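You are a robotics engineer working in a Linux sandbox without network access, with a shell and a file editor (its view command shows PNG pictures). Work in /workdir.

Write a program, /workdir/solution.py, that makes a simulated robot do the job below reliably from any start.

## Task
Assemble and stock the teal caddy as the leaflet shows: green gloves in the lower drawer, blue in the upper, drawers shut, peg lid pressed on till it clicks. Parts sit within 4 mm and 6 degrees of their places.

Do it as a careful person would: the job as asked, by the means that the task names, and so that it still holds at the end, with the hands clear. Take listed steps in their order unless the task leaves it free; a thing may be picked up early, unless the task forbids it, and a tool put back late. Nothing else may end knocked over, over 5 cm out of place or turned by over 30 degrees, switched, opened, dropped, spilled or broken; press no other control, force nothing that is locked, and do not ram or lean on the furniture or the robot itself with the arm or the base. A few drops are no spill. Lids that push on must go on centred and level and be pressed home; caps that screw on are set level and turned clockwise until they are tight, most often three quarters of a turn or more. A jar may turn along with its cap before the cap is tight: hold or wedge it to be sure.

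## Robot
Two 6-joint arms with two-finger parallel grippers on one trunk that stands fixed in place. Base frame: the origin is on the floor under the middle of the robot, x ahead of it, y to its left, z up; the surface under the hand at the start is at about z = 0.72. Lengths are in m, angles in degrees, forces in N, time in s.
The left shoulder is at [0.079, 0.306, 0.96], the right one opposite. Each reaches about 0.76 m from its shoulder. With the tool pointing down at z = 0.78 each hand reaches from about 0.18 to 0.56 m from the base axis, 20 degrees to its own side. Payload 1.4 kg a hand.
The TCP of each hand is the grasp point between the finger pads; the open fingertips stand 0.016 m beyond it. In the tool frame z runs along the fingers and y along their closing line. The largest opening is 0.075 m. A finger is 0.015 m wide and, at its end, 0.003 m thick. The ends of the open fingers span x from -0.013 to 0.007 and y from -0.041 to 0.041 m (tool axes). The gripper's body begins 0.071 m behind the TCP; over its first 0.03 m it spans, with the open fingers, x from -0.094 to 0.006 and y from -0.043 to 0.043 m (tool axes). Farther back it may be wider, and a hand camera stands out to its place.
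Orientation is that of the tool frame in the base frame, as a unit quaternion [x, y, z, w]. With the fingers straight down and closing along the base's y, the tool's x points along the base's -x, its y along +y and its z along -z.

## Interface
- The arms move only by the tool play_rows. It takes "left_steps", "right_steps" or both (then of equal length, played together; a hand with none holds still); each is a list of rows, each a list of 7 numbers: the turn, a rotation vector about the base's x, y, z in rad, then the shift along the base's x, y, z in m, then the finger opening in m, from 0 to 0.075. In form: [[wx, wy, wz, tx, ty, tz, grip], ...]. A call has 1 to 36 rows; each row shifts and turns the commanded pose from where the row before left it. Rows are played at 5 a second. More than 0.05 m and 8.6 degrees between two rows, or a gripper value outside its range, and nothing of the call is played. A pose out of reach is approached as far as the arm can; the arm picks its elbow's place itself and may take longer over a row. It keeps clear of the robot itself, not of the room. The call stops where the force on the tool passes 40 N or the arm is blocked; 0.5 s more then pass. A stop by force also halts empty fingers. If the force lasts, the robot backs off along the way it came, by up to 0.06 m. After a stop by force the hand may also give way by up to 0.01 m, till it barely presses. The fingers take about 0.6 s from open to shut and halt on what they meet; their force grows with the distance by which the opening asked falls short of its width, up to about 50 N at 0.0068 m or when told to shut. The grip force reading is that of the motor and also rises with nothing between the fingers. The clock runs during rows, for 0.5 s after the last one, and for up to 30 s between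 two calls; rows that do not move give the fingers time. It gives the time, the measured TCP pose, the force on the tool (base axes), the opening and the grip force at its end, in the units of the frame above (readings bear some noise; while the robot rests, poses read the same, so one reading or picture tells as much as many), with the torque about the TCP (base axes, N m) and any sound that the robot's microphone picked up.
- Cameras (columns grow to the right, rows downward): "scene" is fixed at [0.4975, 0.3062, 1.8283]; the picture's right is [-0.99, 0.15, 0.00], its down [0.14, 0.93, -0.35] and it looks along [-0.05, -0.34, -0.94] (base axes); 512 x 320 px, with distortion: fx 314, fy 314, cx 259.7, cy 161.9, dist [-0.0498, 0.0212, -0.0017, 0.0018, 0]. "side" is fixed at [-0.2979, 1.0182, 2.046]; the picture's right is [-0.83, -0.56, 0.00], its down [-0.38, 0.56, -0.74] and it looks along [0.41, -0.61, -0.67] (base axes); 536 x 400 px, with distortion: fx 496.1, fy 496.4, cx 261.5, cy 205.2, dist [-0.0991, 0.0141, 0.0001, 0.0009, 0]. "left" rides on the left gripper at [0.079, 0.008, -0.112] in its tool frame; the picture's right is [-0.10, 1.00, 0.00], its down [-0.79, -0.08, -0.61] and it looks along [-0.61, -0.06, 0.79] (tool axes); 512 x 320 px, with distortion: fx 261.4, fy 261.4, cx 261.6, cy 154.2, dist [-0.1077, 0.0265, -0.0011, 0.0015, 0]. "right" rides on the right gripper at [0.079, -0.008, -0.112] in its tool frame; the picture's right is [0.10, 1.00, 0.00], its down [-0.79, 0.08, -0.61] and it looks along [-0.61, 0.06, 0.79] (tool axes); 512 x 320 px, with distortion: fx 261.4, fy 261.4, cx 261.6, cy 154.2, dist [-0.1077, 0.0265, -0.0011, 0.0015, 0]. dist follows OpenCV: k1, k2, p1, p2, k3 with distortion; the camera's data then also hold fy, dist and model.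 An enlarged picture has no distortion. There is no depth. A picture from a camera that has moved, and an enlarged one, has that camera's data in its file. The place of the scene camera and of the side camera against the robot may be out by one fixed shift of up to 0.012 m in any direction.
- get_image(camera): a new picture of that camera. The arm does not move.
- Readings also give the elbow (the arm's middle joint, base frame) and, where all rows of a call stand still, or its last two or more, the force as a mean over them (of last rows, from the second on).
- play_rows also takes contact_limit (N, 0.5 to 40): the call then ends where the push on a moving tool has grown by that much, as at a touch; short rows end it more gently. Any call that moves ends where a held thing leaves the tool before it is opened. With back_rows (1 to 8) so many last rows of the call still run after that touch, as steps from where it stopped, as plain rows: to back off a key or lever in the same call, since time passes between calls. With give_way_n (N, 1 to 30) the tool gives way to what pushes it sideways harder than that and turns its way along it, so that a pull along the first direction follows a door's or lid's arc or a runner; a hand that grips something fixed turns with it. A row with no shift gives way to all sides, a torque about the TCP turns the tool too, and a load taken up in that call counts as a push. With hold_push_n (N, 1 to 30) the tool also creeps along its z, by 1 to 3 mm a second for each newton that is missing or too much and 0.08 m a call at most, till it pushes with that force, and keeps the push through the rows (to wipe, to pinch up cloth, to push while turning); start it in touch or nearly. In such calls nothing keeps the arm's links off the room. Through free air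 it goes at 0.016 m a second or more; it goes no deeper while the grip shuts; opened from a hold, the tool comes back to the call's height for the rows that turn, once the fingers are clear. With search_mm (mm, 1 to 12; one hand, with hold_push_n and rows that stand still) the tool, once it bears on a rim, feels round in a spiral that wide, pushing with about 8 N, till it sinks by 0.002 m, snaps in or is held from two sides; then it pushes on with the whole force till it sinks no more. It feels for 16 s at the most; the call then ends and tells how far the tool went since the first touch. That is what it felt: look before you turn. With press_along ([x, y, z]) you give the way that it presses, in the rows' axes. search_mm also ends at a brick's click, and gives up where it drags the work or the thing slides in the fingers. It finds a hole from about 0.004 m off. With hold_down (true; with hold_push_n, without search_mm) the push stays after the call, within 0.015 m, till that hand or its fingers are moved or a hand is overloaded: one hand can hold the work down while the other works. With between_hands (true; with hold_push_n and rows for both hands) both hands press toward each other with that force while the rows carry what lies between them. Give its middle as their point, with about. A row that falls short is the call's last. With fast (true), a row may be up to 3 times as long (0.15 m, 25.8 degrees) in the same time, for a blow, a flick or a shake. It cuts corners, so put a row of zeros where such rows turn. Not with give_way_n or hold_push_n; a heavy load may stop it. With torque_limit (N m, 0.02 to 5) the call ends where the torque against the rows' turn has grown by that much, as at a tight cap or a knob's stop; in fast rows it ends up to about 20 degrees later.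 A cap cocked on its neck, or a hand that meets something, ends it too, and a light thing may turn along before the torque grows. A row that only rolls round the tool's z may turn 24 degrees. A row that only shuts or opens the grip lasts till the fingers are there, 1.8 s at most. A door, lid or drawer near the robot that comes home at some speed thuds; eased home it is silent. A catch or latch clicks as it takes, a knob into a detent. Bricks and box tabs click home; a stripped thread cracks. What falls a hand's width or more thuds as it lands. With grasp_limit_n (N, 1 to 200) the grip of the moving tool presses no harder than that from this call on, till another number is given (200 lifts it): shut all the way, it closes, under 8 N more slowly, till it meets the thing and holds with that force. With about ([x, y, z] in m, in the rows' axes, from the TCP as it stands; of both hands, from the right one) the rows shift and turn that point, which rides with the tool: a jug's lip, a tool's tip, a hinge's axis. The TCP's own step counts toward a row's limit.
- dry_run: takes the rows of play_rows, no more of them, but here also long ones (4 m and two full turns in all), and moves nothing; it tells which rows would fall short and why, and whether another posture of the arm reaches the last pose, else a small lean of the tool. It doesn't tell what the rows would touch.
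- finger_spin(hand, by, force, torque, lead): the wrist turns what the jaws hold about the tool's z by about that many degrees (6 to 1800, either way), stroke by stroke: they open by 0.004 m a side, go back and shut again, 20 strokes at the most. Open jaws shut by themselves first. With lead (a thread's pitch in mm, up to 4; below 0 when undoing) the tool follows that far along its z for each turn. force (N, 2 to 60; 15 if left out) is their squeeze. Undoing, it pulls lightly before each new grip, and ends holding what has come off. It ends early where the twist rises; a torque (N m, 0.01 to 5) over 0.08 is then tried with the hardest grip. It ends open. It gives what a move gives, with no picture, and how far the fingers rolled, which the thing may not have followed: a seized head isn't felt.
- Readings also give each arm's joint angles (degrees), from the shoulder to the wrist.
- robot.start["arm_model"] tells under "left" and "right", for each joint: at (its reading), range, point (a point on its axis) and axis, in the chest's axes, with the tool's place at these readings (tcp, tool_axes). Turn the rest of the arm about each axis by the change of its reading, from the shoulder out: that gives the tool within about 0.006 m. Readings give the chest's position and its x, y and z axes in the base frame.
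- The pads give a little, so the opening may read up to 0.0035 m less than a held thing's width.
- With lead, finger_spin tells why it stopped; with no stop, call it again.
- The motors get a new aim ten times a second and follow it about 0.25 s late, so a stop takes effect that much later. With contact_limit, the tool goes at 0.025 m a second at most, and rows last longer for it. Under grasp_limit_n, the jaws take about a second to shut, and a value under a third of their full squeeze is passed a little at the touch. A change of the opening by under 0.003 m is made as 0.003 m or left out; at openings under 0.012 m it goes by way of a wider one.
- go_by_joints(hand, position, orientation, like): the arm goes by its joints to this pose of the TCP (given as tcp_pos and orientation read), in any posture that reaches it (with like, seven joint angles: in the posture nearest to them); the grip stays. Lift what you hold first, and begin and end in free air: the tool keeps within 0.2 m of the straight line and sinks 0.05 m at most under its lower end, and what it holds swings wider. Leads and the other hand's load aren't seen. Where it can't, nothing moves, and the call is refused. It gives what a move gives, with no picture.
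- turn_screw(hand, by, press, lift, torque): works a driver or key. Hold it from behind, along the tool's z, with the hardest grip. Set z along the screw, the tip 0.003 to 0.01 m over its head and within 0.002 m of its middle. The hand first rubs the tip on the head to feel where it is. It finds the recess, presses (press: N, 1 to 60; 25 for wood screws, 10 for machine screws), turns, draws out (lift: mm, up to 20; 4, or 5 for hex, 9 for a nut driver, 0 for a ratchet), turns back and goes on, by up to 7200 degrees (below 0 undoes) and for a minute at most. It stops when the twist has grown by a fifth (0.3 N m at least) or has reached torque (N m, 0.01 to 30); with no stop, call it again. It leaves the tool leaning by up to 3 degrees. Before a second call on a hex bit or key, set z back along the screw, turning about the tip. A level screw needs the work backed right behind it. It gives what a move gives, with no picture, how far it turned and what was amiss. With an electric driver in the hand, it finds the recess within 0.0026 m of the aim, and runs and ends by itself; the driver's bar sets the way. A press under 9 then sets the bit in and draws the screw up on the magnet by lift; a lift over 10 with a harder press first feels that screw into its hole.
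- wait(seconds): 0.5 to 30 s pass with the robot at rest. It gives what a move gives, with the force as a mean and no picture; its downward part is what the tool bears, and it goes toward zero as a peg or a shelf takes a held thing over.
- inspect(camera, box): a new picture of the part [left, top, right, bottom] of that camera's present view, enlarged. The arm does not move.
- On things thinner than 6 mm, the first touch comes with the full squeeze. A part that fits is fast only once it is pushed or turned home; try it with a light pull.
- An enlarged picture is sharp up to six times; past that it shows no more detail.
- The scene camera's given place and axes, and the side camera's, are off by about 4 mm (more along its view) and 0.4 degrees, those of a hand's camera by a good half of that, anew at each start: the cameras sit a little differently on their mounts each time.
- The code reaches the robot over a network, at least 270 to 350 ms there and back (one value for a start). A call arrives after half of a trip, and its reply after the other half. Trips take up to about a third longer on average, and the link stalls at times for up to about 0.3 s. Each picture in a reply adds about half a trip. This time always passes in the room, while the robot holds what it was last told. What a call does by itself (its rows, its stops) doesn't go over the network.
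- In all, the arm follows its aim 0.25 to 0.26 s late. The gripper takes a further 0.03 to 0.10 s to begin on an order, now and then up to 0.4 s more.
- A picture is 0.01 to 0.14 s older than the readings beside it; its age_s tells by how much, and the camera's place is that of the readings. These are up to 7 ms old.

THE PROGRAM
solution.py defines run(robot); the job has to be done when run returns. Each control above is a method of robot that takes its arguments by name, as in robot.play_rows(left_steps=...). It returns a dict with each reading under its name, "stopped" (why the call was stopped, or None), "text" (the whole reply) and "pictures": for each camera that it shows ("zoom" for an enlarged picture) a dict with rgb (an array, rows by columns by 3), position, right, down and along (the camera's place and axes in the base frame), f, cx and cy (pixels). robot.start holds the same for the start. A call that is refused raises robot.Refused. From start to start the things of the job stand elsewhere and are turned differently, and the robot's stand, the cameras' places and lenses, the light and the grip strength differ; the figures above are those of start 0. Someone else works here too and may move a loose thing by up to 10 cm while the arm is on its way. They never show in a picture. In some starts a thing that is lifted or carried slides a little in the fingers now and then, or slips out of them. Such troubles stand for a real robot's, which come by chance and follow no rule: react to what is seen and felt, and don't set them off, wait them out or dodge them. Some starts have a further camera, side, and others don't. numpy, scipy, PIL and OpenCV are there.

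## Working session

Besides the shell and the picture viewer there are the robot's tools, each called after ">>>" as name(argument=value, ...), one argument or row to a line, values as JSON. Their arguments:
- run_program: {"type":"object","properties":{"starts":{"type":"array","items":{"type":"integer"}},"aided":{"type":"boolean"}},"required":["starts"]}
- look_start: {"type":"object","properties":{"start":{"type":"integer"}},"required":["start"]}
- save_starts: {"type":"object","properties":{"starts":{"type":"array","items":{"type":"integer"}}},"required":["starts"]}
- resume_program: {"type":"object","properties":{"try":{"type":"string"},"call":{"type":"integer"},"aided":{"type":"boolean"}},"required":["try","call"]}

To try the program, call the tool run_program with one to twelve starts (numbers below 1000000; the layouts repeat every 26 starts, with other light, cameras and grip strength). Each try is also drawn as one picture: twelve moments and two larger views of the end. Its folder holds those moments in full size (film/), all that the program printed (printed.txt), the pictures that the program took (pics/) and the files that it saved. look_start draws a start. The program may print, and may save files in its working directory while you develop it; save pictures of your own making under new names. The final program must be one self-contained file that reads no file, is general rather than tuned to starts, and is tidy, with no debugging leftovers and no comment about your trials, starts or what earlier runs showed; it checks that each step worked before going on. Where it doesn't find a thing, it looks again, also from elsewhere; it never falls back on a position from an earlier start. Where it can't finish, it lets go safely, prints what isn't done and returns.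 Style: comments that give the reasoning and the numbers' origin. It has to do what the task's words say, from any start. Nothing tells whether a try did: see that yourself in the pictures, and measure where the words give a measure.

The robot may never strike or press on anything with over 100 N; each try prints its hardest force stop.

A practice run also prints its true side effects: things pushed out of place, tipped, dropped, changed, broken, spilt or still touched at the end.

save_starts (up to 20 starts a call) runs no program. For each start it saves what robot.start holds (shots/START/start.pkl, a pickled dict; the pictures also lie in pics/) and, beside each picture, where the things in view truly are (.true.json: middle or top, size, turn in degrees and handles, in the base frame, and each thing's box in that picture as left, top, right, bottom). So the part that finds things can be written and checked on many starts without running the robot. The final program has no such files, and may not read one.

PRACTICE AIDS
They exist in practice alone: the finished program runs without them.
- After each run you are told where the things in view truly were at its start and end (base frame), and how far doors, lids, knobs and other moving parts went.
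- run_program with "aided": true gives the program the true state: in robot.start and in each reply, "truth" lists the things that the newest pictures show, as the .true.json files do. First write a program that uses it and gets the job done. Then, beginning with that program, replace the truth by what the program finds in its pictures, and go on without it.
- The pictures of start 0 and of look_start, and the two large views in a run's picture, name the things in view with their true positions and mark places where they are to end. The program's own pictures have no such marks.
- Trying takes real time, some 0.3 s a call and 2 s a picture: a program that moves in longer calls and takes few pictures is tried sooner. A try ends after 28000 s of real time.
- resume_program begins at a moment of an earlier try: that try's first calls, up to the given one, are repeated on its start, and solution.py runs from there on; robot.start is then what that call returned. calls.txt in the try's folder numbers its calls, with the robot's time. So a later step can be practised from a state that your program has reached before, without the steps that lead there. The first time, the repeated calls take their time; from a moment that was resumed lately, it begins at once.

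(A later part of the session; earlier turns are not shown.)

>>> run_program(
  starts=[313,314,318,319,320,325,329,331,332,333,334,335],
)

```text
start 313: the program ran to its end; ended at 1113 s after 511 calls; force stops 0; side effects: none; picture: runs/049_start313/film.png
truly, at the start (base frame, m): long divider middle [0.62, -0.31, 0.753], turned 0.0 degrees; short divider middle [0.455, -0.17, 0.747], turned -90.0 degrees; short divider middle [0.455, -0.212, 0.747], turned -90.0 degrees; short divider middle [0.455, -0.254, 0.747], turned -90.0 degrees; white drawer middle [0.615, 0.22, 0.746], turned -90.0 degrees; white drawer middle [0.615, 0.093, 0.746], turned -90.0 degrees; green glove bundle middle [0.43, 0.225, 0.734], turned -90.0 degrees; blue glove bundle middle [0.43, 0.13, 0.734], turned -90.0 degrees; plaster tape roll middle [0.405, 0.05, 0.736], turned -90.0 degrees; pink lotion bottle middle [0.48, -0.435, 0.78], turned -90.0 degrees; red dressing carton middle [0.48, -0.355, 0.764], turned -90.0 degrees; brown antiseptic bottle middle [0.395, -0.305, 0.763], turned -90.0 degrees; yellow cotton bud tub middle [0.395, -0.37, 0.764], turned -90.0 degrees; purple gauze roll middle [0.395, -0.44, 0.761], turned -90.0 degrees; peg lid middle [0.625, -0.41, 0.746], turned -90.0 degrees; grey parts tray middle [0.53, -0.105, 0.729], turned -90.0 degrees
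truly, at the end (base frame, m): long divider middle [0.58, -0.155, 0.757], turned 89.0 degrees; short divider middle [0.543, -0.18, 0.751], turned -91.0 degrees; short divider middle [0.617, -0.155, 0.751], turned -90.0 degrees; short divider middle [0.544, -0.128, 0.751], turned -91.0 degrees; white drawer middle [0.571, -0.025, 0.8], turned -91.0 degrees; white drawer middle [0.571, -0.025, 0.75], turned -91.0 degrees; green glove bundle middle [0.58, -0.025, 0.742], turned -91.0 degrees; blue glove bundle middle [0.582, -0.028, 0.792], turned -92.0 degrees; plaster tape roll middle [0.581, -0.026, 0.846], turned -91.0 degrees; pink lotion bottle middle [0.619, -0.115, 0.784], turned -91.0 degrees; red dressing carton middle [0.616, -0.193, 0.768], turned -91.0 degrees; brown antiseptic bottle middle [0.544, -0.104, 0.767], turned -91.0 degrees; yellow cotton bud tub middle [0.542, -0.155, 0.768], turned -91.0 degrees; purple gauze roll middle [0.541, -0.206, 0.765], turned -91.0 degrees; peg lid middle [0.582, -0.027, 0.847], turned -91.0 degrees
Attempt 1 at the green gloves: the blue is not where it was.

start 314: the program ran to its end; ended at 1186 s after 543 calls; force stops 0; side effects: none; picture: runs/049_start314/film.png
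truly, at the start (base frame, m): long divider middle [0.67, -0.36, 0.753], turned 0.0 degrees; short divider middle [0.505, -0.22, 0.747], turned -90.0 degrees; short divider middle [0.505, -0.262, 0.747], turned -90.0 degrees; short divider middle [0.505, -0.304, 0.747], turned -90.0 degrees; white drawer middle [0.665, 0.17, 0.746], turned -90.0 degrees; white drawer middle [0.665, 0.043, 0.746], turned -90.0 degrees; green glove bundle middle [0.48, 0.175, 0.734], turned -90.0 degrees; blue glove bundle middle [0.48, 0.08, 0.734], turned -90.0 degrees; plaster tape roll middle [0.455, 0.0, 0.736], turned -90.0 degrees; pink lotion bottle middle [0.53, -0.485, 0.78], turned -90.0 degrees; red dressing carton middle [0.53, -0.405, 0.764], turned -90.0 degrees; brown antiseptic bottle middle [0.445, -0.355, 0.763], turned -90.0 degrees; yellow cotton bud tub middle [0.445, -0.42, 0.764], turned -90.0 degrees; purple gauze roll middle [0.445, -0.49, 0.761], turned -90.0 degrees; peg lid middle [0.675, -0.46, 0.746], turned -90.0 degrees; grey parts tray middle [0.58, -0.155, 0.729], turned -90.0 degrees
truly, at the end (base frame, m): long divider middle [0.634, -0.205, 0.757], turned 90.0 degrees; short divider middle [0.598, -0.179, 0.751], turned -90.0 degrees; short divider middle [0.597, -0.231, 0.751], turned -90.0 degrees; short divider middle [0.671, -0.205, 0.751], turned -90.0 degrees; white drawer middle [0.623, -0.077, 0.75], turned -91.0 degrees; white drawer middle [0.623, -0.078, 0.8], turned -90.0 degrees; green glove bundle middle [0.635, -0.076, 0.742], turned -90.0 degrees; blue glove bundle middle [0.638, -0.076, 0.792], turned -90.0 degrees; plaster tape roll middle [0.634, -0.077, 0.846], turned -92.0 degrees; pink lotion bottle middle [0.673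, -0.165, 0.784], turned -91.0 degrees; red dressing carton middle [0.67, -0.243, 0.768], turned -91.0 degrees; brown antiseptic bottle middle [0.597, -0.152, 0.767], turned -91.0 degrees; yellow cotton bud tub middle [0.596, -0.207, 0.768], turned -91.0 degrees; purple gauze roll middle [0.597, -0.256, 0.765], turned -91.0 degrees; peg lid middle [0.634, -0.077, 0.847], turned -91.0 degrees

start 318: the program ran to its end; ended at 1216 s after 566 calls; force stops 0; side effects: none; picture: runs/049_start318/film.png
truly, at the start (base frame, m): long divider middle [0.67, -0.31, 0.753], turned 0.0 degrees; short divider middle [0.505, -0.17, 0.747], turned -90.0 degrees; short divider middle [0.505, -0.212, 0.747], turned -90.0 degrees; short divider middle [0.505, -0.254, 0.747], turned -90.0 degrees; white drawer middle [0.665, 0.22, 0.746], turned -90.0 degrees; white drawer middle [0.665, 0.093, 0.746], turned -90.0 degrees; green glove bundle middle [0.48, 0.225, 0.734], turned -90.0 degrees; blue glove bundle middle [0.48, 0.13, 0.734], turned -90.0 degrees; plaster tape roll middle [0.455, 0.05, 0.736], turned -90.0 degrees; pink lotion bottle middle [0.53, -0.435, 0.78], turned -90.0 degrees; red dressing carton middle [0.53, -0.355, 0.764], turned -90.0 degrees; brown antiseptic bottle middle [0.445, -0.305, 0.763], turned -90.0 degrees; yellow cotton bud tub middle [0.445, -0.37, 0.764], turned -90.0 degrees; purple gauze roll middle [0.445, -0.44, 0.761], turned -90.0 degrees; peg lid middle [0.675, -0.41, 0.746], turned -90.0 degrees
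truly, at the end (base frame, m): long divider middle [0.638, -0.157, 0.757], turned 91.0 degrees; short divider middle [0.675, -0.156, 0.751], turned -89.0 degrees; short divider middle [0.602, -0.183, 0.751], turned -89.0 degrees; short divider middle [0.602, -0.131, 0.751], turned -89.0 degrees; white drawer middle [0.624, -0.028, 0.75], turned -89.0 degrees; white drawer middle [0.625, -0.028, 0.8], turned -90.0 degrees; green glove bundle middle [0.632, -0.028, 0.742], turned -89.0 degrees; blue glove bundle middle [0.636, -0.027, 0.792], turned -89.0 degrees; plaster tape roll middle [0.636, -0.029, 0.846], turned -90.0 degrees; pink lotion bottle middle [0.673, -0.117, 0.784], turned -90.0 degrees; red dressing carton middle [0.674, -0.191, 0.768], turned -89.0 degrees; brown antiseptic bottle middle [0.6, -0.105, 0.767], turned -90.0 degrees; yellow cotton bud tub middle [0.599, -0.157, 0.768], turned -89.0 degrees; purple gauze roll middle [0.6, -0.211, 0.765], turned -90.0 degrees; peg lid middle [0.636, -0.028, 0.847], turned -89.0 degrees

start 319: the program ran to its end; ended at 1155 s after 527 calls; force stops 0; side effects: none; picture: runs/049_start319/film.png
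truly, at the start (base frame, m): long divider middle [0.67, -0.21, 0.753], turned 0.0 degrees; short divider middle [0.505, -0.07, 0.747], turned -90.0 degrees; short divider middle [0.505, -0.112, 0.747], turned -90.0 degrees; short divider middle [0.505, -0.154, 0.747], turned -90.0 degrees; white drawer middle [0.665, 0.32, 0.746], turned -90.0 degrees; white drawer middle [0.665, 0.193, 0.746], turned -90.0 degrees; green glove bundle middle [0.48, 0.325, 0.734], turned -90.0 degrees; blue glove bundle middle [0.48, 0.23, 0.734], turned -90.0 degrees; plaster tape roll middle [0.455, 0.15, 0.736], turned -90.0 degrees; pink lotion bottle middle [0.53, -0.335, 0.78], turned -90.0 degrees; red dressing carton middle [0.53, -0.255, 0.764], turned -90.0 degrees; brown antiseptic bottle middle [0.445, -0.205, 0.763], turned -90.0 degrees; yellow cotton bud tub middle [0.445, -0.27, 0.764], turned -90.0 degrees; purple gauze roll middle [0.445, -0.34, 0.761], turned -90.0 degrees; peg lid middle [0.675, -0.31, 0.746], turned -90.0 degrees
truly, at the end (base frame, m): long divider middle [0.63, -0.08, 0.757], turned 90.0 degrees; short divider middle [0.667, -0.08, 0.751], turned -90.0 degrees; short divider middle [0.593, -0.107, 0.751], turned -90.0 degrees; short divider middle [0.593, -0.054, 0.751], turned -89.0 degrees; white drawer middle [0.617, 0.048, 0.8], turned -90.0 degrees; white drawer middle [0.618, 0.047, 0.75], turned -90.0 degrees; green glove bundle middle [0.629, 0.049, 0.742], turned -89.0 degrees; blue glove bundle middle [0.633, 0.049, 0.792], turned -90.0 degrees; plaster tape roll middle [0.629, 0.047, 0.846], turned -91.0 degrees; pink lotion bottle middle [0.667, -0.041, 0.784], turned -90.0 degrees; red dressing carton middle [0.668, -0.118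, 0.768], turned -90.0 degrees; brown antiseptic bottle middle [0.592, -0.029, 0.767], turned -90.0 degrees; yellow cotton bud tub middle [0.593, -0.082, 0.768], turned -90.0 degrees; purple gauze roll middle [0.594, -0.133, 0.765], turned -91.0 degrees; peg lid middle [0.629, 0.048, 0.847], turned -90.0 degrees
Attempt 1 at the blue gloves: the blue is not where it was.

start 320: the program ran to its end; ended at 1211 s after 522 calls; force stops 0; side effects: none; picture: runs/049_start320/film.png
truly, at the start (base frame, m): long divider middle [0.67, -0.21, 0.753], turned 0.0 degrees; short divider middle [0.505, -0.07, 0.747], turned -90.0 degrees; short divider middle [0.505, -0.112, 0.747], turned -90.0 degrees; short divider middle [0.505, -0.154, 0.747], turned -90.0 degrees; white drawer middle [0.665, 0.32, 0.746], turned -90.0 degrees; white drawer middle [0.665, 0.193, 0.746], turned -90.0 degrees; green glove bundle middle [0.48, 0.325, 0.734], turned -90.0 degrees; blue glove bundle middle [0.48, 0.23, 0.734], turned -90.0 degrees; plaster tape roll middle [0.455, 0.15, 0.736], turned -90.0 degrees; pink lotion bottle middle [0.53, -0.335, 0.78], turned -90.0 degrees; red dressing carton middle [0.53, -0.255, 0.764], turned -90.0 degrees; brown antiseptic bottle middle [0.445, -0.205, 0.763], turned -90.0 degrees; yellow cotton bud tub middle [0.445, -0.27, 0.764], turned -90.0 degrees; purple gauze roll middle [0.445, -0.34, 0.761], turned -90.0 degrees; peg lid middle [0.675, -0.31, 0.746], turned -90.0 degrees; grey parts tray middle [0.58, -0.005, 0.729], turned -90.0 degrees
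truly, at the end (base frame, m): long divider middle [0.632, -0.083, 0.757], turned 91.0 degrees; short divider middle [0.595, -0.109, 0.751], turned -89.0 degrees; short divider middle [0.669, -0.083, 0.751], turned -89.0 degrees; short divider middle [0.595, -0.057, 0.751], turned -89.0 degrees; white drawer middle [0.619, 0.046, 0.8], turned -89.0 degrees; white drawer middle [0.619, 0.046, 0.75], turned -90.0 degrees; green glove bundle middle [0.629, 0.045, 0.742], turned -89.0 degrees; blue glove bundle middle [0.633, 0.045, 0.792], turned -89.0 degrees; plaster tape roll middle [0.63, 0.046, 0.846], turned -89.0 degrees; pink lotion bottle middle [0.668, -0.042, 0.784], turned -89.0 degrees; red dressing carton middle [0.669, -0.122, 0.768], turned -89.0 degrees; brown antiseptic bottle middle [0.596, -0.032, 0.767], turned -90.0 degrees; yellow cotton bud tub middle [0.594, -0.083, 0.768], turned -90.0 degrees; purple gauze roll middle [0.595, -0.135, 0.765], turned -89.0 degrees; peg lid middle [0.63, 0.045, 0.847], turned -90.0 degrees

start 325: the program ran to its end; ended at 1091 s after 493 calls; force stops 0; side effects: none; picture: runs/049_start325/film.png
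truly, at the start (base frame, m): long divider middle [0.62, -0.36, 0.753], turned 0.0 degrees; short divider middle [0.455, -0.22, 0.747], turned -90.0 degrees; short divider middle [0.455, -0.262, 0.747], turned -90.0 degrees; short divider middle [0.455, -0.304, 0.747], turned -90.0 degrees; white drawer middle [0.615, 0.17, 0.746], turned -90.0 degrees; white drawer middle [0.615, 0.043, 0.746], turned -90.0 degrees; green glove bundle middle [0.43, 0.175, 0.734], turned -90.0 degrees; blue glove bundle middle [0.43, 0.08, 0.734], turned -90.0 degrees; plaster tape roll middle [0.405, 0.0, 0.736], turned -90.0 degrees; pink lotion bottle middle [0.48, -0.485, 0.78], turned -90.0 degrees; red dressing carton middle [0.48, -0.405, 0.764], turned -90.0 degrees; brown antiseptic bottle middle [0.395, -0.355, 0.763], turned -90.0 degrees; yellow cotton bud tub middle [0.395, -0.42, 0.764], turned -90.0 degrees; purple gauze roll middle [0.395, -0.49, 0.761], turned -90.0 degrees; peg lid middle [0.625, -0.46, 0.746], turned -90.0 degrees; packet of large gloves middle [0.661, 0.342, 0.723], its own corners [[0.547, 0.25, 0.721], [0.663, 0.255, 0.72], [0.663, 0.43, 0.72], [0.549, 0.434, 0.726]], 75% lying open
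truly, at the end (base frame, m): long divider middle [0.589, -0.204, 0.757], turned 89.0 degrees; short divider middle [0.626, -0.205, 0.751], turned -90.0 degrees; short divider middle [0.553, -0.179, 0.751], turned -90.0 degrees; short divider middle [0.552, -0.23, 0.751], turned -91.0 degrees; white drawer middle [0.579, -0.078, 0.8], turned -91.0 degrees; white drawer middle [0.579, -0.076, 0.75], turned -90.0 degrees; green glove bundle middle [0.59, -0.077, 0.742], turned -88.0 degrees; blue glove bundle middle [0.589, -0.076, 0.792], turned -90.0 degrees; plaster tape roll middle [0.591, -0.078, 0.846], turned -91.0 degrees; pink lotion bottle middle [0.63, -0.166, 0.784], turned -90.0 degrees; red dressing carton middle [0.626, -0.245, 0.768], turned -91.0 degrees; brown antiseptic bottle middle [0.554, -0.156, 0.767], turned -91.0 degrees; yellow cotton bud tub middle [0.55, -0.205, 0.768], turned -91.0 degrees; purple gauze roll middle [0.551, -0.255, 0.765], turned -92.0 degrees; peg lid middle [0.59, -0.076, 0.847], turned -90.0 degrees

start 329: the program ran to its end; ended at 1206 s after 542 calls; force stops 0; side effects: none; picture: runs/049_start329/film.png
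truly, at the start (base frame, m): long divider middle [0.67, -0.31, 0.753], turned 0.0 degrees; short divider middle [0.505, -0.17, 0.747], turned -90.0 degrees; short divider middle [0.505, -0.212, 0.747], turned -90.0 degrees; short divider middle [0.505, -0.254, 0.747], turned -90.0 degrees; white drawer middle [0.665, 0.22, 0.746], turned -90.0 degrees; white drawer middle [0.665, 0.093, 0.746], turned -90.0 degrees; green glove bundle middle [0.48, 0.225, 0.734], turned -90.0 degrees; blue glove bundle middle [0.48, 0.13, 0.734], turned -90.0 degrees; plaster tape roll middle [0.455, 0.05, 0.736], turned -90.0 degrees; pink lotion bottle middle [0.53, -0.435, 0.78], turned -90.0 degrees; red dressing carton middle [0.53, -0.355, 0.764], turned -90.0 degrees; brown antiseptic bottle middle [0.445, -0.305, 0.763], turned -90.0 degrees; yellow cotton bud tub middle [0.445, -0.37, 0.764], turned -90.0 degrees; purple gauze roll middle [0.445, -0.44, 0.761], turned -90.0 degrees; peg lid middle [0.675, -0.41, 0.746], turned -90.0 degrees; grey parts tray middle [0.58, -0.105, 0.729], turned -90.0 degrees
truly, at the end (base frame, m): long divider middle [0.637, -0.155, 0.757], turned 90.0 degrees; short divider middle [0.6, -0.182, 0.751], turned -90.0 degrees; short divider middle [0.674, -0.156, 0.751], turned -90.0 degrees; short divider middle [0.6, -0.129, 0.751], turned -90.0 degrees; white drawer middle [0.626, -0.027, 0.8], turned -90.0 degrees; white drawer middle [0.626, -0.029, 0.75], turned -90.0 degrees; green glove bundle middle [0.635, -0.027, 0.742], turned -90.0 degrees; blue glove bundle middle [0.64, -0.026, 0.792], turned -90.0 degrees; plaster tape roll middle [0.637, -0.028, 0.846], turned -89.0 degrees; pink lotion bottle middle [0.678, -0.116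, 0.784], turned -90.0 degrees; red dressing carton middle [0.674, -0.194, 0.768], turned -91.0 degrees; brown antiseptic bottle middle [0.601, -0.105, 0.767], turned -90.0 degrees; yellow cotton bud tub middle [0.599, -0.158, 0.768], turned -90.0 degrees; purple gauze roll middle [0.598, -0.206, 0.765], turned -91.0 degrees; peg lid middle [0.637, -0.028, 0.847], turned -91.0 degrees

start 331: the program ran to its end; ended at 1388 s after 584 calls; force stops 0; side effects: none; picture: runs/049_start331/film.png
truly, at the start (base frame, m): long divider middle [0.67, -0.31, 0.753], turned 0.0 degrees; short divider middle [0.505, -0.17, 0.747], turned -90.0 degrees; short divider middle [0.505, -0.212, 0.747], turned -90.0 degrees; short divider middle [0.505, -0.254, 0.747], turned -90.0 degrees; white drawer middle [0.665, 0.22, 0.746], turned -90.0 degrees; white drawer middle [0.665, 0.093, 0.746], turned -90.0 degrees; green glove bundle middle [0.48, 0.225, 0.734], turned -90.0 degrees; blue glove bundle middle [0.48, 0.13, 0.734], turned -90.0 degrees; plaster tape roll middle [0.455, 0.05, 0.736], turned -90.0 degrees; pink lotion bottle middle [0.53, -0.435, 0.78], turned -90.0 degrees; red dressing carton middle [0.53, -0.355, 0.764], turned -90.0 degrees; brown antiseptic bottle middle [0.445, -0.305, 0.763], turned -90.0 degrees; yellow cotton bud tub middle [0.445, -0.37, 0.764], turned -90.0 degrees; purple gauze roll middle [0.445, -0.44, 0.761], turned -90.0 degrees; peg lid middle [0.675, -0.41, 0.746], turned -90.0 degrees; grey parts tray middle [0.58, -0.105, 0.729], turned -90.0 degrees
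truly, at the end (base frame, m): long divider middle [0.636, -0.156, 0.757], turned 90.0 degrees; short divider middle [0.6, -0.181, 0.751], turned -90.0 degrees; short divider middle [0.673, -0.156, 0.751], turned -90.0 degrees; short divider middle [0.6, -0.13, 0.751], turned -90.0 degrees; white drawer middle [0.625, -0.027, 0.75], turned -90.0 degrees; white drawer middle [0.624, -0.026, 0.8], turned -90.0 degrees; green glove bundle middle [0.635, -0.03, 0.742], turned 90.0 degrees; blue glove bundle middle [0.636, -0.029, 0.792], turned -92.0 degrees; plaster tape roll middle [0.635, -0.027, 0.846], turned -90.0 degrees; pink lotion bottle middle [0.674, -0.118, 0.784], turned -90.0 degrees; red dressing carton middle [0.674, -0.195, 0.768], turned -90.0 degrees; brown antiseptic bottle middle [0.599, -0.103, 0.767], turned -90.0 degrees; yellow cotton bud tub middle [0.597, -0.157, 0.768], turned -91.0 degrees; purple gauze roll middle [0.598, -0.206, 0.765], turned -90.0 degrees; peg lid middle [0.636, -0.027, 0.847], turned -90.0 degrees
Attempt 1 at the green gloves: the left arm was stopped: stopped in row 11 (left hand): the held thing left the tool; the commanded pose is now the measured one.

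start 332: the program ran to its end; ended at 1217 s after 538 calls; force stops 0; side effects: none; picture: runs/049_start332/film.png
truly, at the start (base frame, m): long divider middle [0.62, -0.21, 0.753], turned 0.0 degrees; short divider middle [0.455, -0.07, 0.747], turned -90.0 degrees; short divider middle [0.455, -0.112, 0.747], turned -90.0 degrees; short divider middle [0.455, -0.154, 0.747], turned -90.0 degrees; white drawer middle [0.615, 0.32, 0.746], turned -90.0 degrees; white drawer middle [0.615, 0.193, 0.746], turned -90.0 degrees; green glove bundle middle [0.43, 0.325, 0.734], turned -90.0 degrees; blue glove bundle middle [0.43, 0.23, 0.734], turned -90.0 degrees; plaster tape roll middle [0.405, 0.15, 0.736], turned -90.0 degrees; pink lotion bottle middle [0.48, -0.335, 0.78], turned -90.0 degrees; red dressing carton middle [0.48, -0.255, 0.764], turned -90.0 degrees; brown antiseptic bottle middle [0.395, -0.205, 0.763], turned -90.0 degrees; yellow cotton bud tub middle [0.395, -0.27, 0.764], turned -90.0 degrees; purple gauze roll middle [0.395, -0.34, 0.761], turned -90.0 degrees; peg lid middle [0.625, -0.31, 0.746], turned -90.0 degrees; grey parts tray middle [0.53, -0.005, 0.729], turned -90.0 degrees
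truly, at the end (base frame, m): long divider middle [0.581, -0.083, 0.757], turned 90.0 degrees; short divider middle [0.544, -0.108, 0.751], turned -90.0 degrees; short divider middle [0.618, -0.083, 0.751], turned -90.0 degrees; short divider middle [0.544, -0.057, 0.751], turned -90.0 degrees; white drawer middle [0.571, 0.047, 0.8], turned -90.0 degrees; white drawer middle [0.571, 0.047, 0.75], turned -90.0 degrees; green glove bundle middle [0.579, 0.051, 0.742], turned -92.0 degrees; blue glove bundle middle [0.584, 0.046, 0.792], turned -90.0 degrees; plaster tape roll middle [0.582, 0.046, 0.846], turned -91.0 degrees; pink lotion bottle middle [0.621, -0.043, 0.784], turned -91.0 degrees; red dressing carton middle [0.619, -0.119, 0.768], turned -90.0 degrees; brown antiseptic bottle middle [0.544, -0.031, 0.767], turned -91.0 degrees; yellow cotton bud tub middle [0.542, -0.083, 0.768], turned -91.0 degrees; purple gauze roll middle [0.544, -0.135, 0.765], turned -91.0 degrees; peg lid middle [0.582, 0.046, 0.847], turned -91.0 degrees

start 333: the program ran to its end; ended at 1107 s after 510 calls; force stops 0; side effects: none; picture: runs/049_start333/film.png
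truly, at the start (base frame, m): long divider middle [0.57, -0.21, 0.753], turned 0.0 degrees; short divider middle [0.405, -0.07, 0.747], turned -90.0 degrees; short divider middle [0.405, -0.112, 0.747], turned -90.0 degrees; short divider middle [0.405, -0.154, 0.747], turned -90.0 degrees; white drawer middle [0.565, 0.32, 0.746], turned -90.0 degrees; white drawer middle [0.565, 0.193, 0.746], turned -90.0 degrees; green glove bundle middle [0.38, 0.325, 0.734], turned -90.0 degrees; blue glove bundle middle [0.38, 0.23, 0.734], turned -90.0 degrees; plaster tape roll middle [0.355, 0.15, 0.736], turned -90.0 degrees; pink lotion bottle middle [0.43, -0.335, 0.78], turned -90.0 degrees; red dressing carton middle [0.43, -0.255, 0.764], turned -90.0 degrees; brown antiseptic bottle middle [0.345, -0.205, 0.763], turned -90.0 degrees; yellow cotton bud tub middle [0.345, -0.27, 0.764], turned -90.0 degrees; purple gauze roll middle [0.345, -0.34, 0.761], turned -90.0 degrees; peg lid middle [0.575, -0.31, 0.746], turned -90.0 degrees; grey parts tray middle [0.48, -0.005, 0.729], turned -90.0 degrees
truly, at the end (base frame, m): long divider middle [0.586, -0.073, 0.757], turned 91.0 degrees; short divider middle [0.623, -0.074, 0.751], turned -89.0 degrees; short divider middle [0.549, -0.049, 0.751], turned -89.0 degrees; short divider middle [0.55, -0.1, 0.751], turned -89.0 degrees; white drawer middle [0.573, 0.055, 0.8], turned -89.0 degrees; white drawer middle [0.573, 0.054, 0.75], turned -89.0 degrees; green glove bundle middle [0.583, 0.054, 0.742], turned -89.0 degrees; blue glove bundle middle [0.583, 0.056, 0.792], turned -90.0 degrees; plaster tape roll middle [0.583, 0.055, 0.846], turned -90.0 degrees; pink lotion bottle middle [0.623, -0.034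, 0.784], turned -90.0 degrees; red dressing carton middle [0.623, -0.111, 0.768], turned -90.0 degrees; brown antiseptic bottle middle [0.549, -0.022, 0.767], turned -90.0 degrees; yellow cotton bud tub middle [0.551, -0.076, 0.768], turned -90.0 degrees; purple gauze roll middle [0.553, -0.125, 0.765], turned -90.0 degrees; peg lid middle [0.584, 0.054, 0.847], turned -89.0 degrees; loose stack of plastic gloves middle [0.584, -0.498, 0.723], its own corners [[0.527, -0.431, 0.722], [0.524, -0.564, 0.723], [0.664, -0.554, 0.723], [0.644, -0.423, 0.722]], 100% lying open

start 334: the program ran to its end; ended at 1241 s after 548 calls; force stops 0; side effects: none; picture: runs/049_start334/film.png
truly, at the start (base frame, m): long divider middle [0.67, -0.21, 0.753], turned 0.0 degrees; short divider middle [0.505, -0.07, 0.747], turned -90.0 degrees; short divider middle [0.505, -0.112, 0.747], turned -90.0 degrees; short divider middle [0.505, -0.154, 0.747], turned -90.0 degrees; white drawer middle [0.665, 0.32, 0.746], turned -90.0 degrees; white drawer middle [0.665, 0.193, 0.746], turned -90.0 degrees; green glove bundle middle [0.48, 0.325, 0.734], turned -90.0 degrees; blue glove bundle middle [0.48, 0.23, 0.734], turned -90.0 degrees; plaster tape roll middle [0.455, 0.15, 0.736], turned -90.0 degrees; pink lotion bottle middle [0.53, -0.335, 0.78], turned -90.0 degrees; red dressing carton middle [0.53, -0.255, 0.764], turned -90.0 degrees; brown antiseptic bottle middle [0.445, -0.205, 0.763], turned -90.0 degrees; yellow cotton bud tub middle [0.445, -0.27, 0.764], turned -90.0 degrees; purple gauze roll middle [0.445, -0.34, 0.761], turned -90.0 degrees; peg lid middle [0.675, -0.31, 0.746], turned -90.0 degrees; grey parts tray middle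 [0.58, -0.005, 0.729], turned -90.0 degrees
truly, at the end (base frame, m): long divider middle [0.635, -0.084, 0.757], turned 90.0 degrees; short divider middle [0.671, -0.084, 0.751], turned -90.0 degrees; short divider middle [0.598, -0.058, 0.751], turned -90.0 degrees; short divider middle [0.598, -0.11, 0.751], turned -90.0 degrees; white drawer middle [0.624, 0.045, 0.8], turned -90.0 degrees; white drawer middle [0.624, 0.045, 0.75], turned -90.0 degrees; green glove bundle middle [0.633, 0.054, 0.742], turned -90.0 degrees; blue glove bundle middle [0.637, 0.044, 0.792], turned -90.0 degrees; plaster tape roll middle [0.634, 0.045, 0.846], turned -89.0 degrees; pink lotion bottle middle [0.679, -0.046, 0.784], turned -90.0 degrees; red dressing carton middle [0.67, -0.125, 0.768], turned -91.0 degrees; brown antiseptic bottle middle [0.598, -0.032, 0.767], turned -90.0 degrees; yellow cotton bud tub middle [0.598, -0.085, 0.768], turned -91.0 degrees; purple gauze roll middle [0.598, -0.136, 0.765], turned -90.0 degrees; peg lid middle [0.635, 0.044, 0.847], turned -91.0 degrees

start 335: the program ran to its end; ended at 1249 s after 570 calls; force stops 0; side effects: none; picture: runs/049_start335/film.png
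truly, at the start (base frame, m): long divider middle [0.67, -0.21, 0.753], turned 0.0 degrees; short divider middle [0.505, -0.07, 0.747], turned -90.0 degrees; short divider middle [0.505, -0.112, 0.747], turned -90.0 degrees; short divider middle [0.505, -0.154, 0.747], turned -90.0 degrees; white drawer middle [0.665, 0.32, 0.746], turned -90.0 degrees; white drawer middle [0.665, 0.193, 0.746], turned -90.0 degrees; green glove bundle middle [0.48, 0.325, 0.734], turned -90.0 degrees; blue glove bundle middle [0.48, 0.23, 0.734], turned -90.0 degrees; plaster tape roll middle [0.455, 0.15, 0.736], turned -90.0 degrees; pink lotion bottle middle [0.53, -0.335, 0.78], turned -90.0 degrees; red dressing carton middle [0.53, -0.255, 0.764], turned -90.0 degrees; brown antiseptic bottle middle [0.445, -0.205, 0.763], turned -90.0 degrees; yellow cotton bud tub middle [0.445, -0.27, 0.764], turned -90.0 degrees; purple gauze roll middle [0.445, -0.34, 0.761], turned -90.0 degrees; peg lid middle [0.675, -0.31, 0.746], turned -90.0 degrees; grey parts tray middle [0.58, -0.005, 0.729], turned -90.0 degrees
truly, at the end (base frame, m): long divider middle [0.632, -0.084, 0.757], turned 90.0 degrees; short divider middle [0.669, -0.084, 0.751], turned -90.0 degrees; short divider middle [0.596, -0.057, 0.751], turned -91.0 degrees; short divider middle [0.595, -0.109, 0.751], turned -91.0 degrees; white drawer middle [0.621, 0.044, 0.8], turned -90.0 degrees; white drawer middle [0.622, 0.044, 0.75], turned -91.0 degrees; green glove bundle middle [0.63, 0.048, 0.742], turned -89.0 degrees; blue glove bundle middle [0.632, 0.044, 0.792], turned -91.0 degrees; plaster tape roll middle [0.632, 0.045, 0.846], turned -89.0 degrees; pink lotion bottle middle [0.669, -0.042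, 0.784], turned -90.0 degrees; red dressing carton middle [0.668, -0.121, 0.768], turned -90.0 degrees; brown antiseptic bottle middle [0.595, -0.031, 0.767], turned -90.0 degrees; yellow cotton bud tub middle [0.595, -0.084, 0.768], turned -91.0 degrees; purple gauze roll middle [0.597, -0.135, 0.765], turned -91.0 degrees; peg lid middle [0.633, 0.045, 0.847], turned -91.0 degrees
```

```bash
cd /workdir && cmp solution.py final_049.py && ls runs/049_start334 && head -5 runs/049_start334/calls.txt && for d in runs/049_*; do echo -n "$d snap:$(grep -c -i snap $d/calls.txt) thud:$(grep -c -i thud $d/calls.txt) | "; cat $d/printed.txt | cut -c1-100 | tr '\n' ' '; echo; done
```

```text
calls.txt
film
film.png
pics
printed.txt
solution.py
1 5.3 s play_rows
2 9.7 s play_rows
3 10.2 s get_image
4 12.0 s inspect
5 12.6 s inspect
runs/049_start313 snap:0 thud:0 | Attempt 1 at the green gloves: the blue is not where it was. 
runs/049_start314 snap:0 thud:0 | 
runs/049_start318 snap:0 thud:0 | 
runs/049_start319 snap:0 thud:0 | Attempt 1 at the blue gloves: the blue is not where it was. 
runs/049_start320 snap:0 thud:0 | 
runs/049_start325 snap:0 thud:0 | 
runs/049_start329 snap:0 thud:0 | 
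runs/049_start331 snap:0 thud:0 | Attempt 1 at the green gloves: the left arm was stopped: stopped in row 11 (left hand): the held thi 
runs/049_start332 snap:0 thud:0 | 
runs/049_start333 snap:0 thud:0 | 
runs/049_start334 snap:0 thud:0 | 
runs/049_start335 snap:0 thud:0 | 
```

View /workdir/runs/049_start334/film.png

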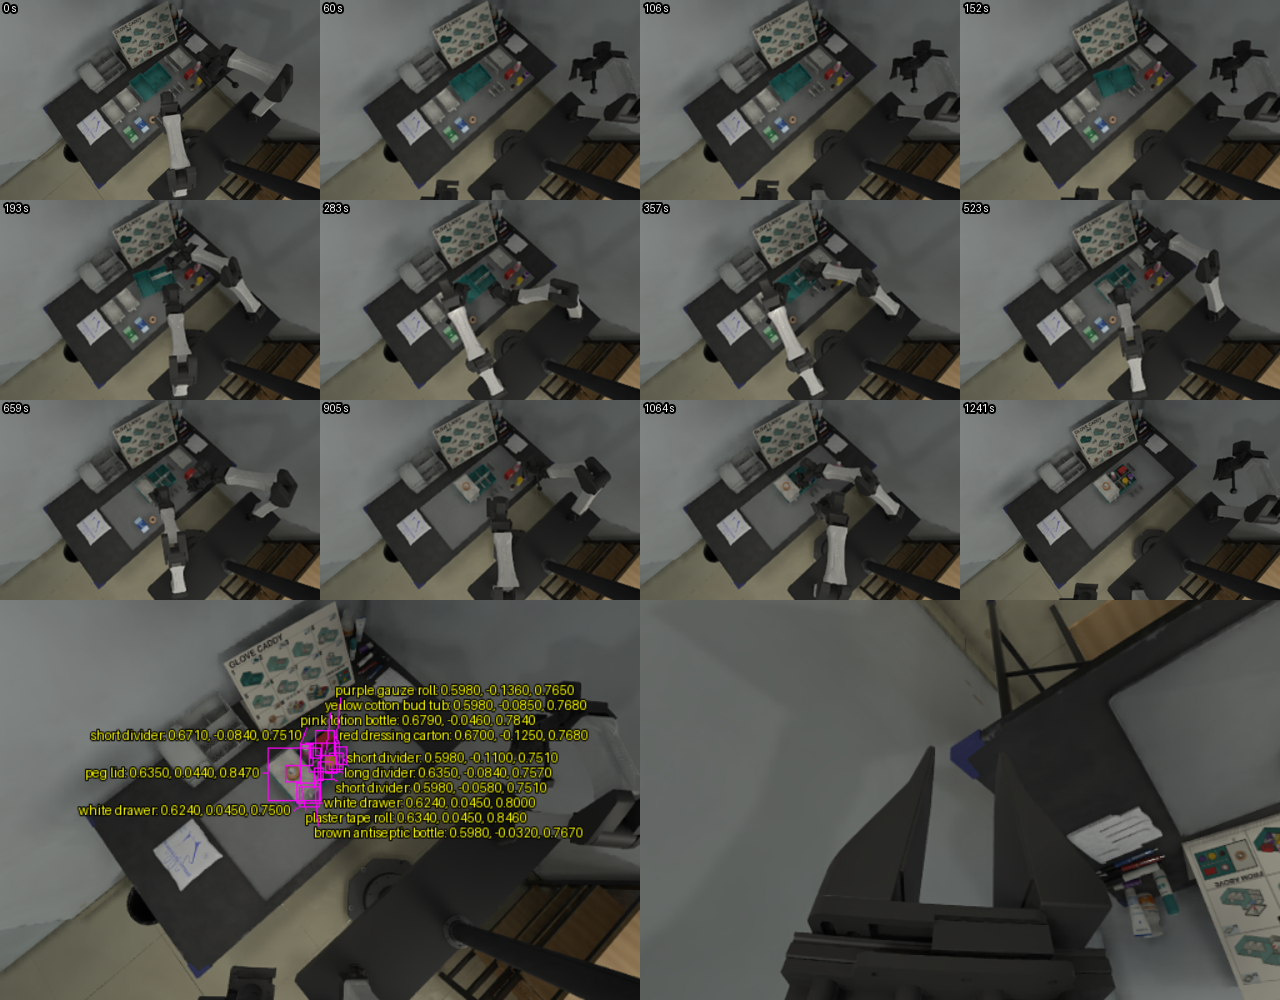

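```bash
cd /workdir && cmp solution.py final_049.py && echo same && wc -l solution.py && grep -n -i -E "open\(|truth|#dev|start [0-9]|trial|pickle|imwrite" solution.py | head -20; ls runs | tail -15
```

```text
same
2505 solution.py
048_start283
048_start284
048_start290
049_start313
049_start314
049_start318
049_start319
049_start320
049_start325
049_start329
049_start331
049_start332
049_start333
049_start334
049_start335
```

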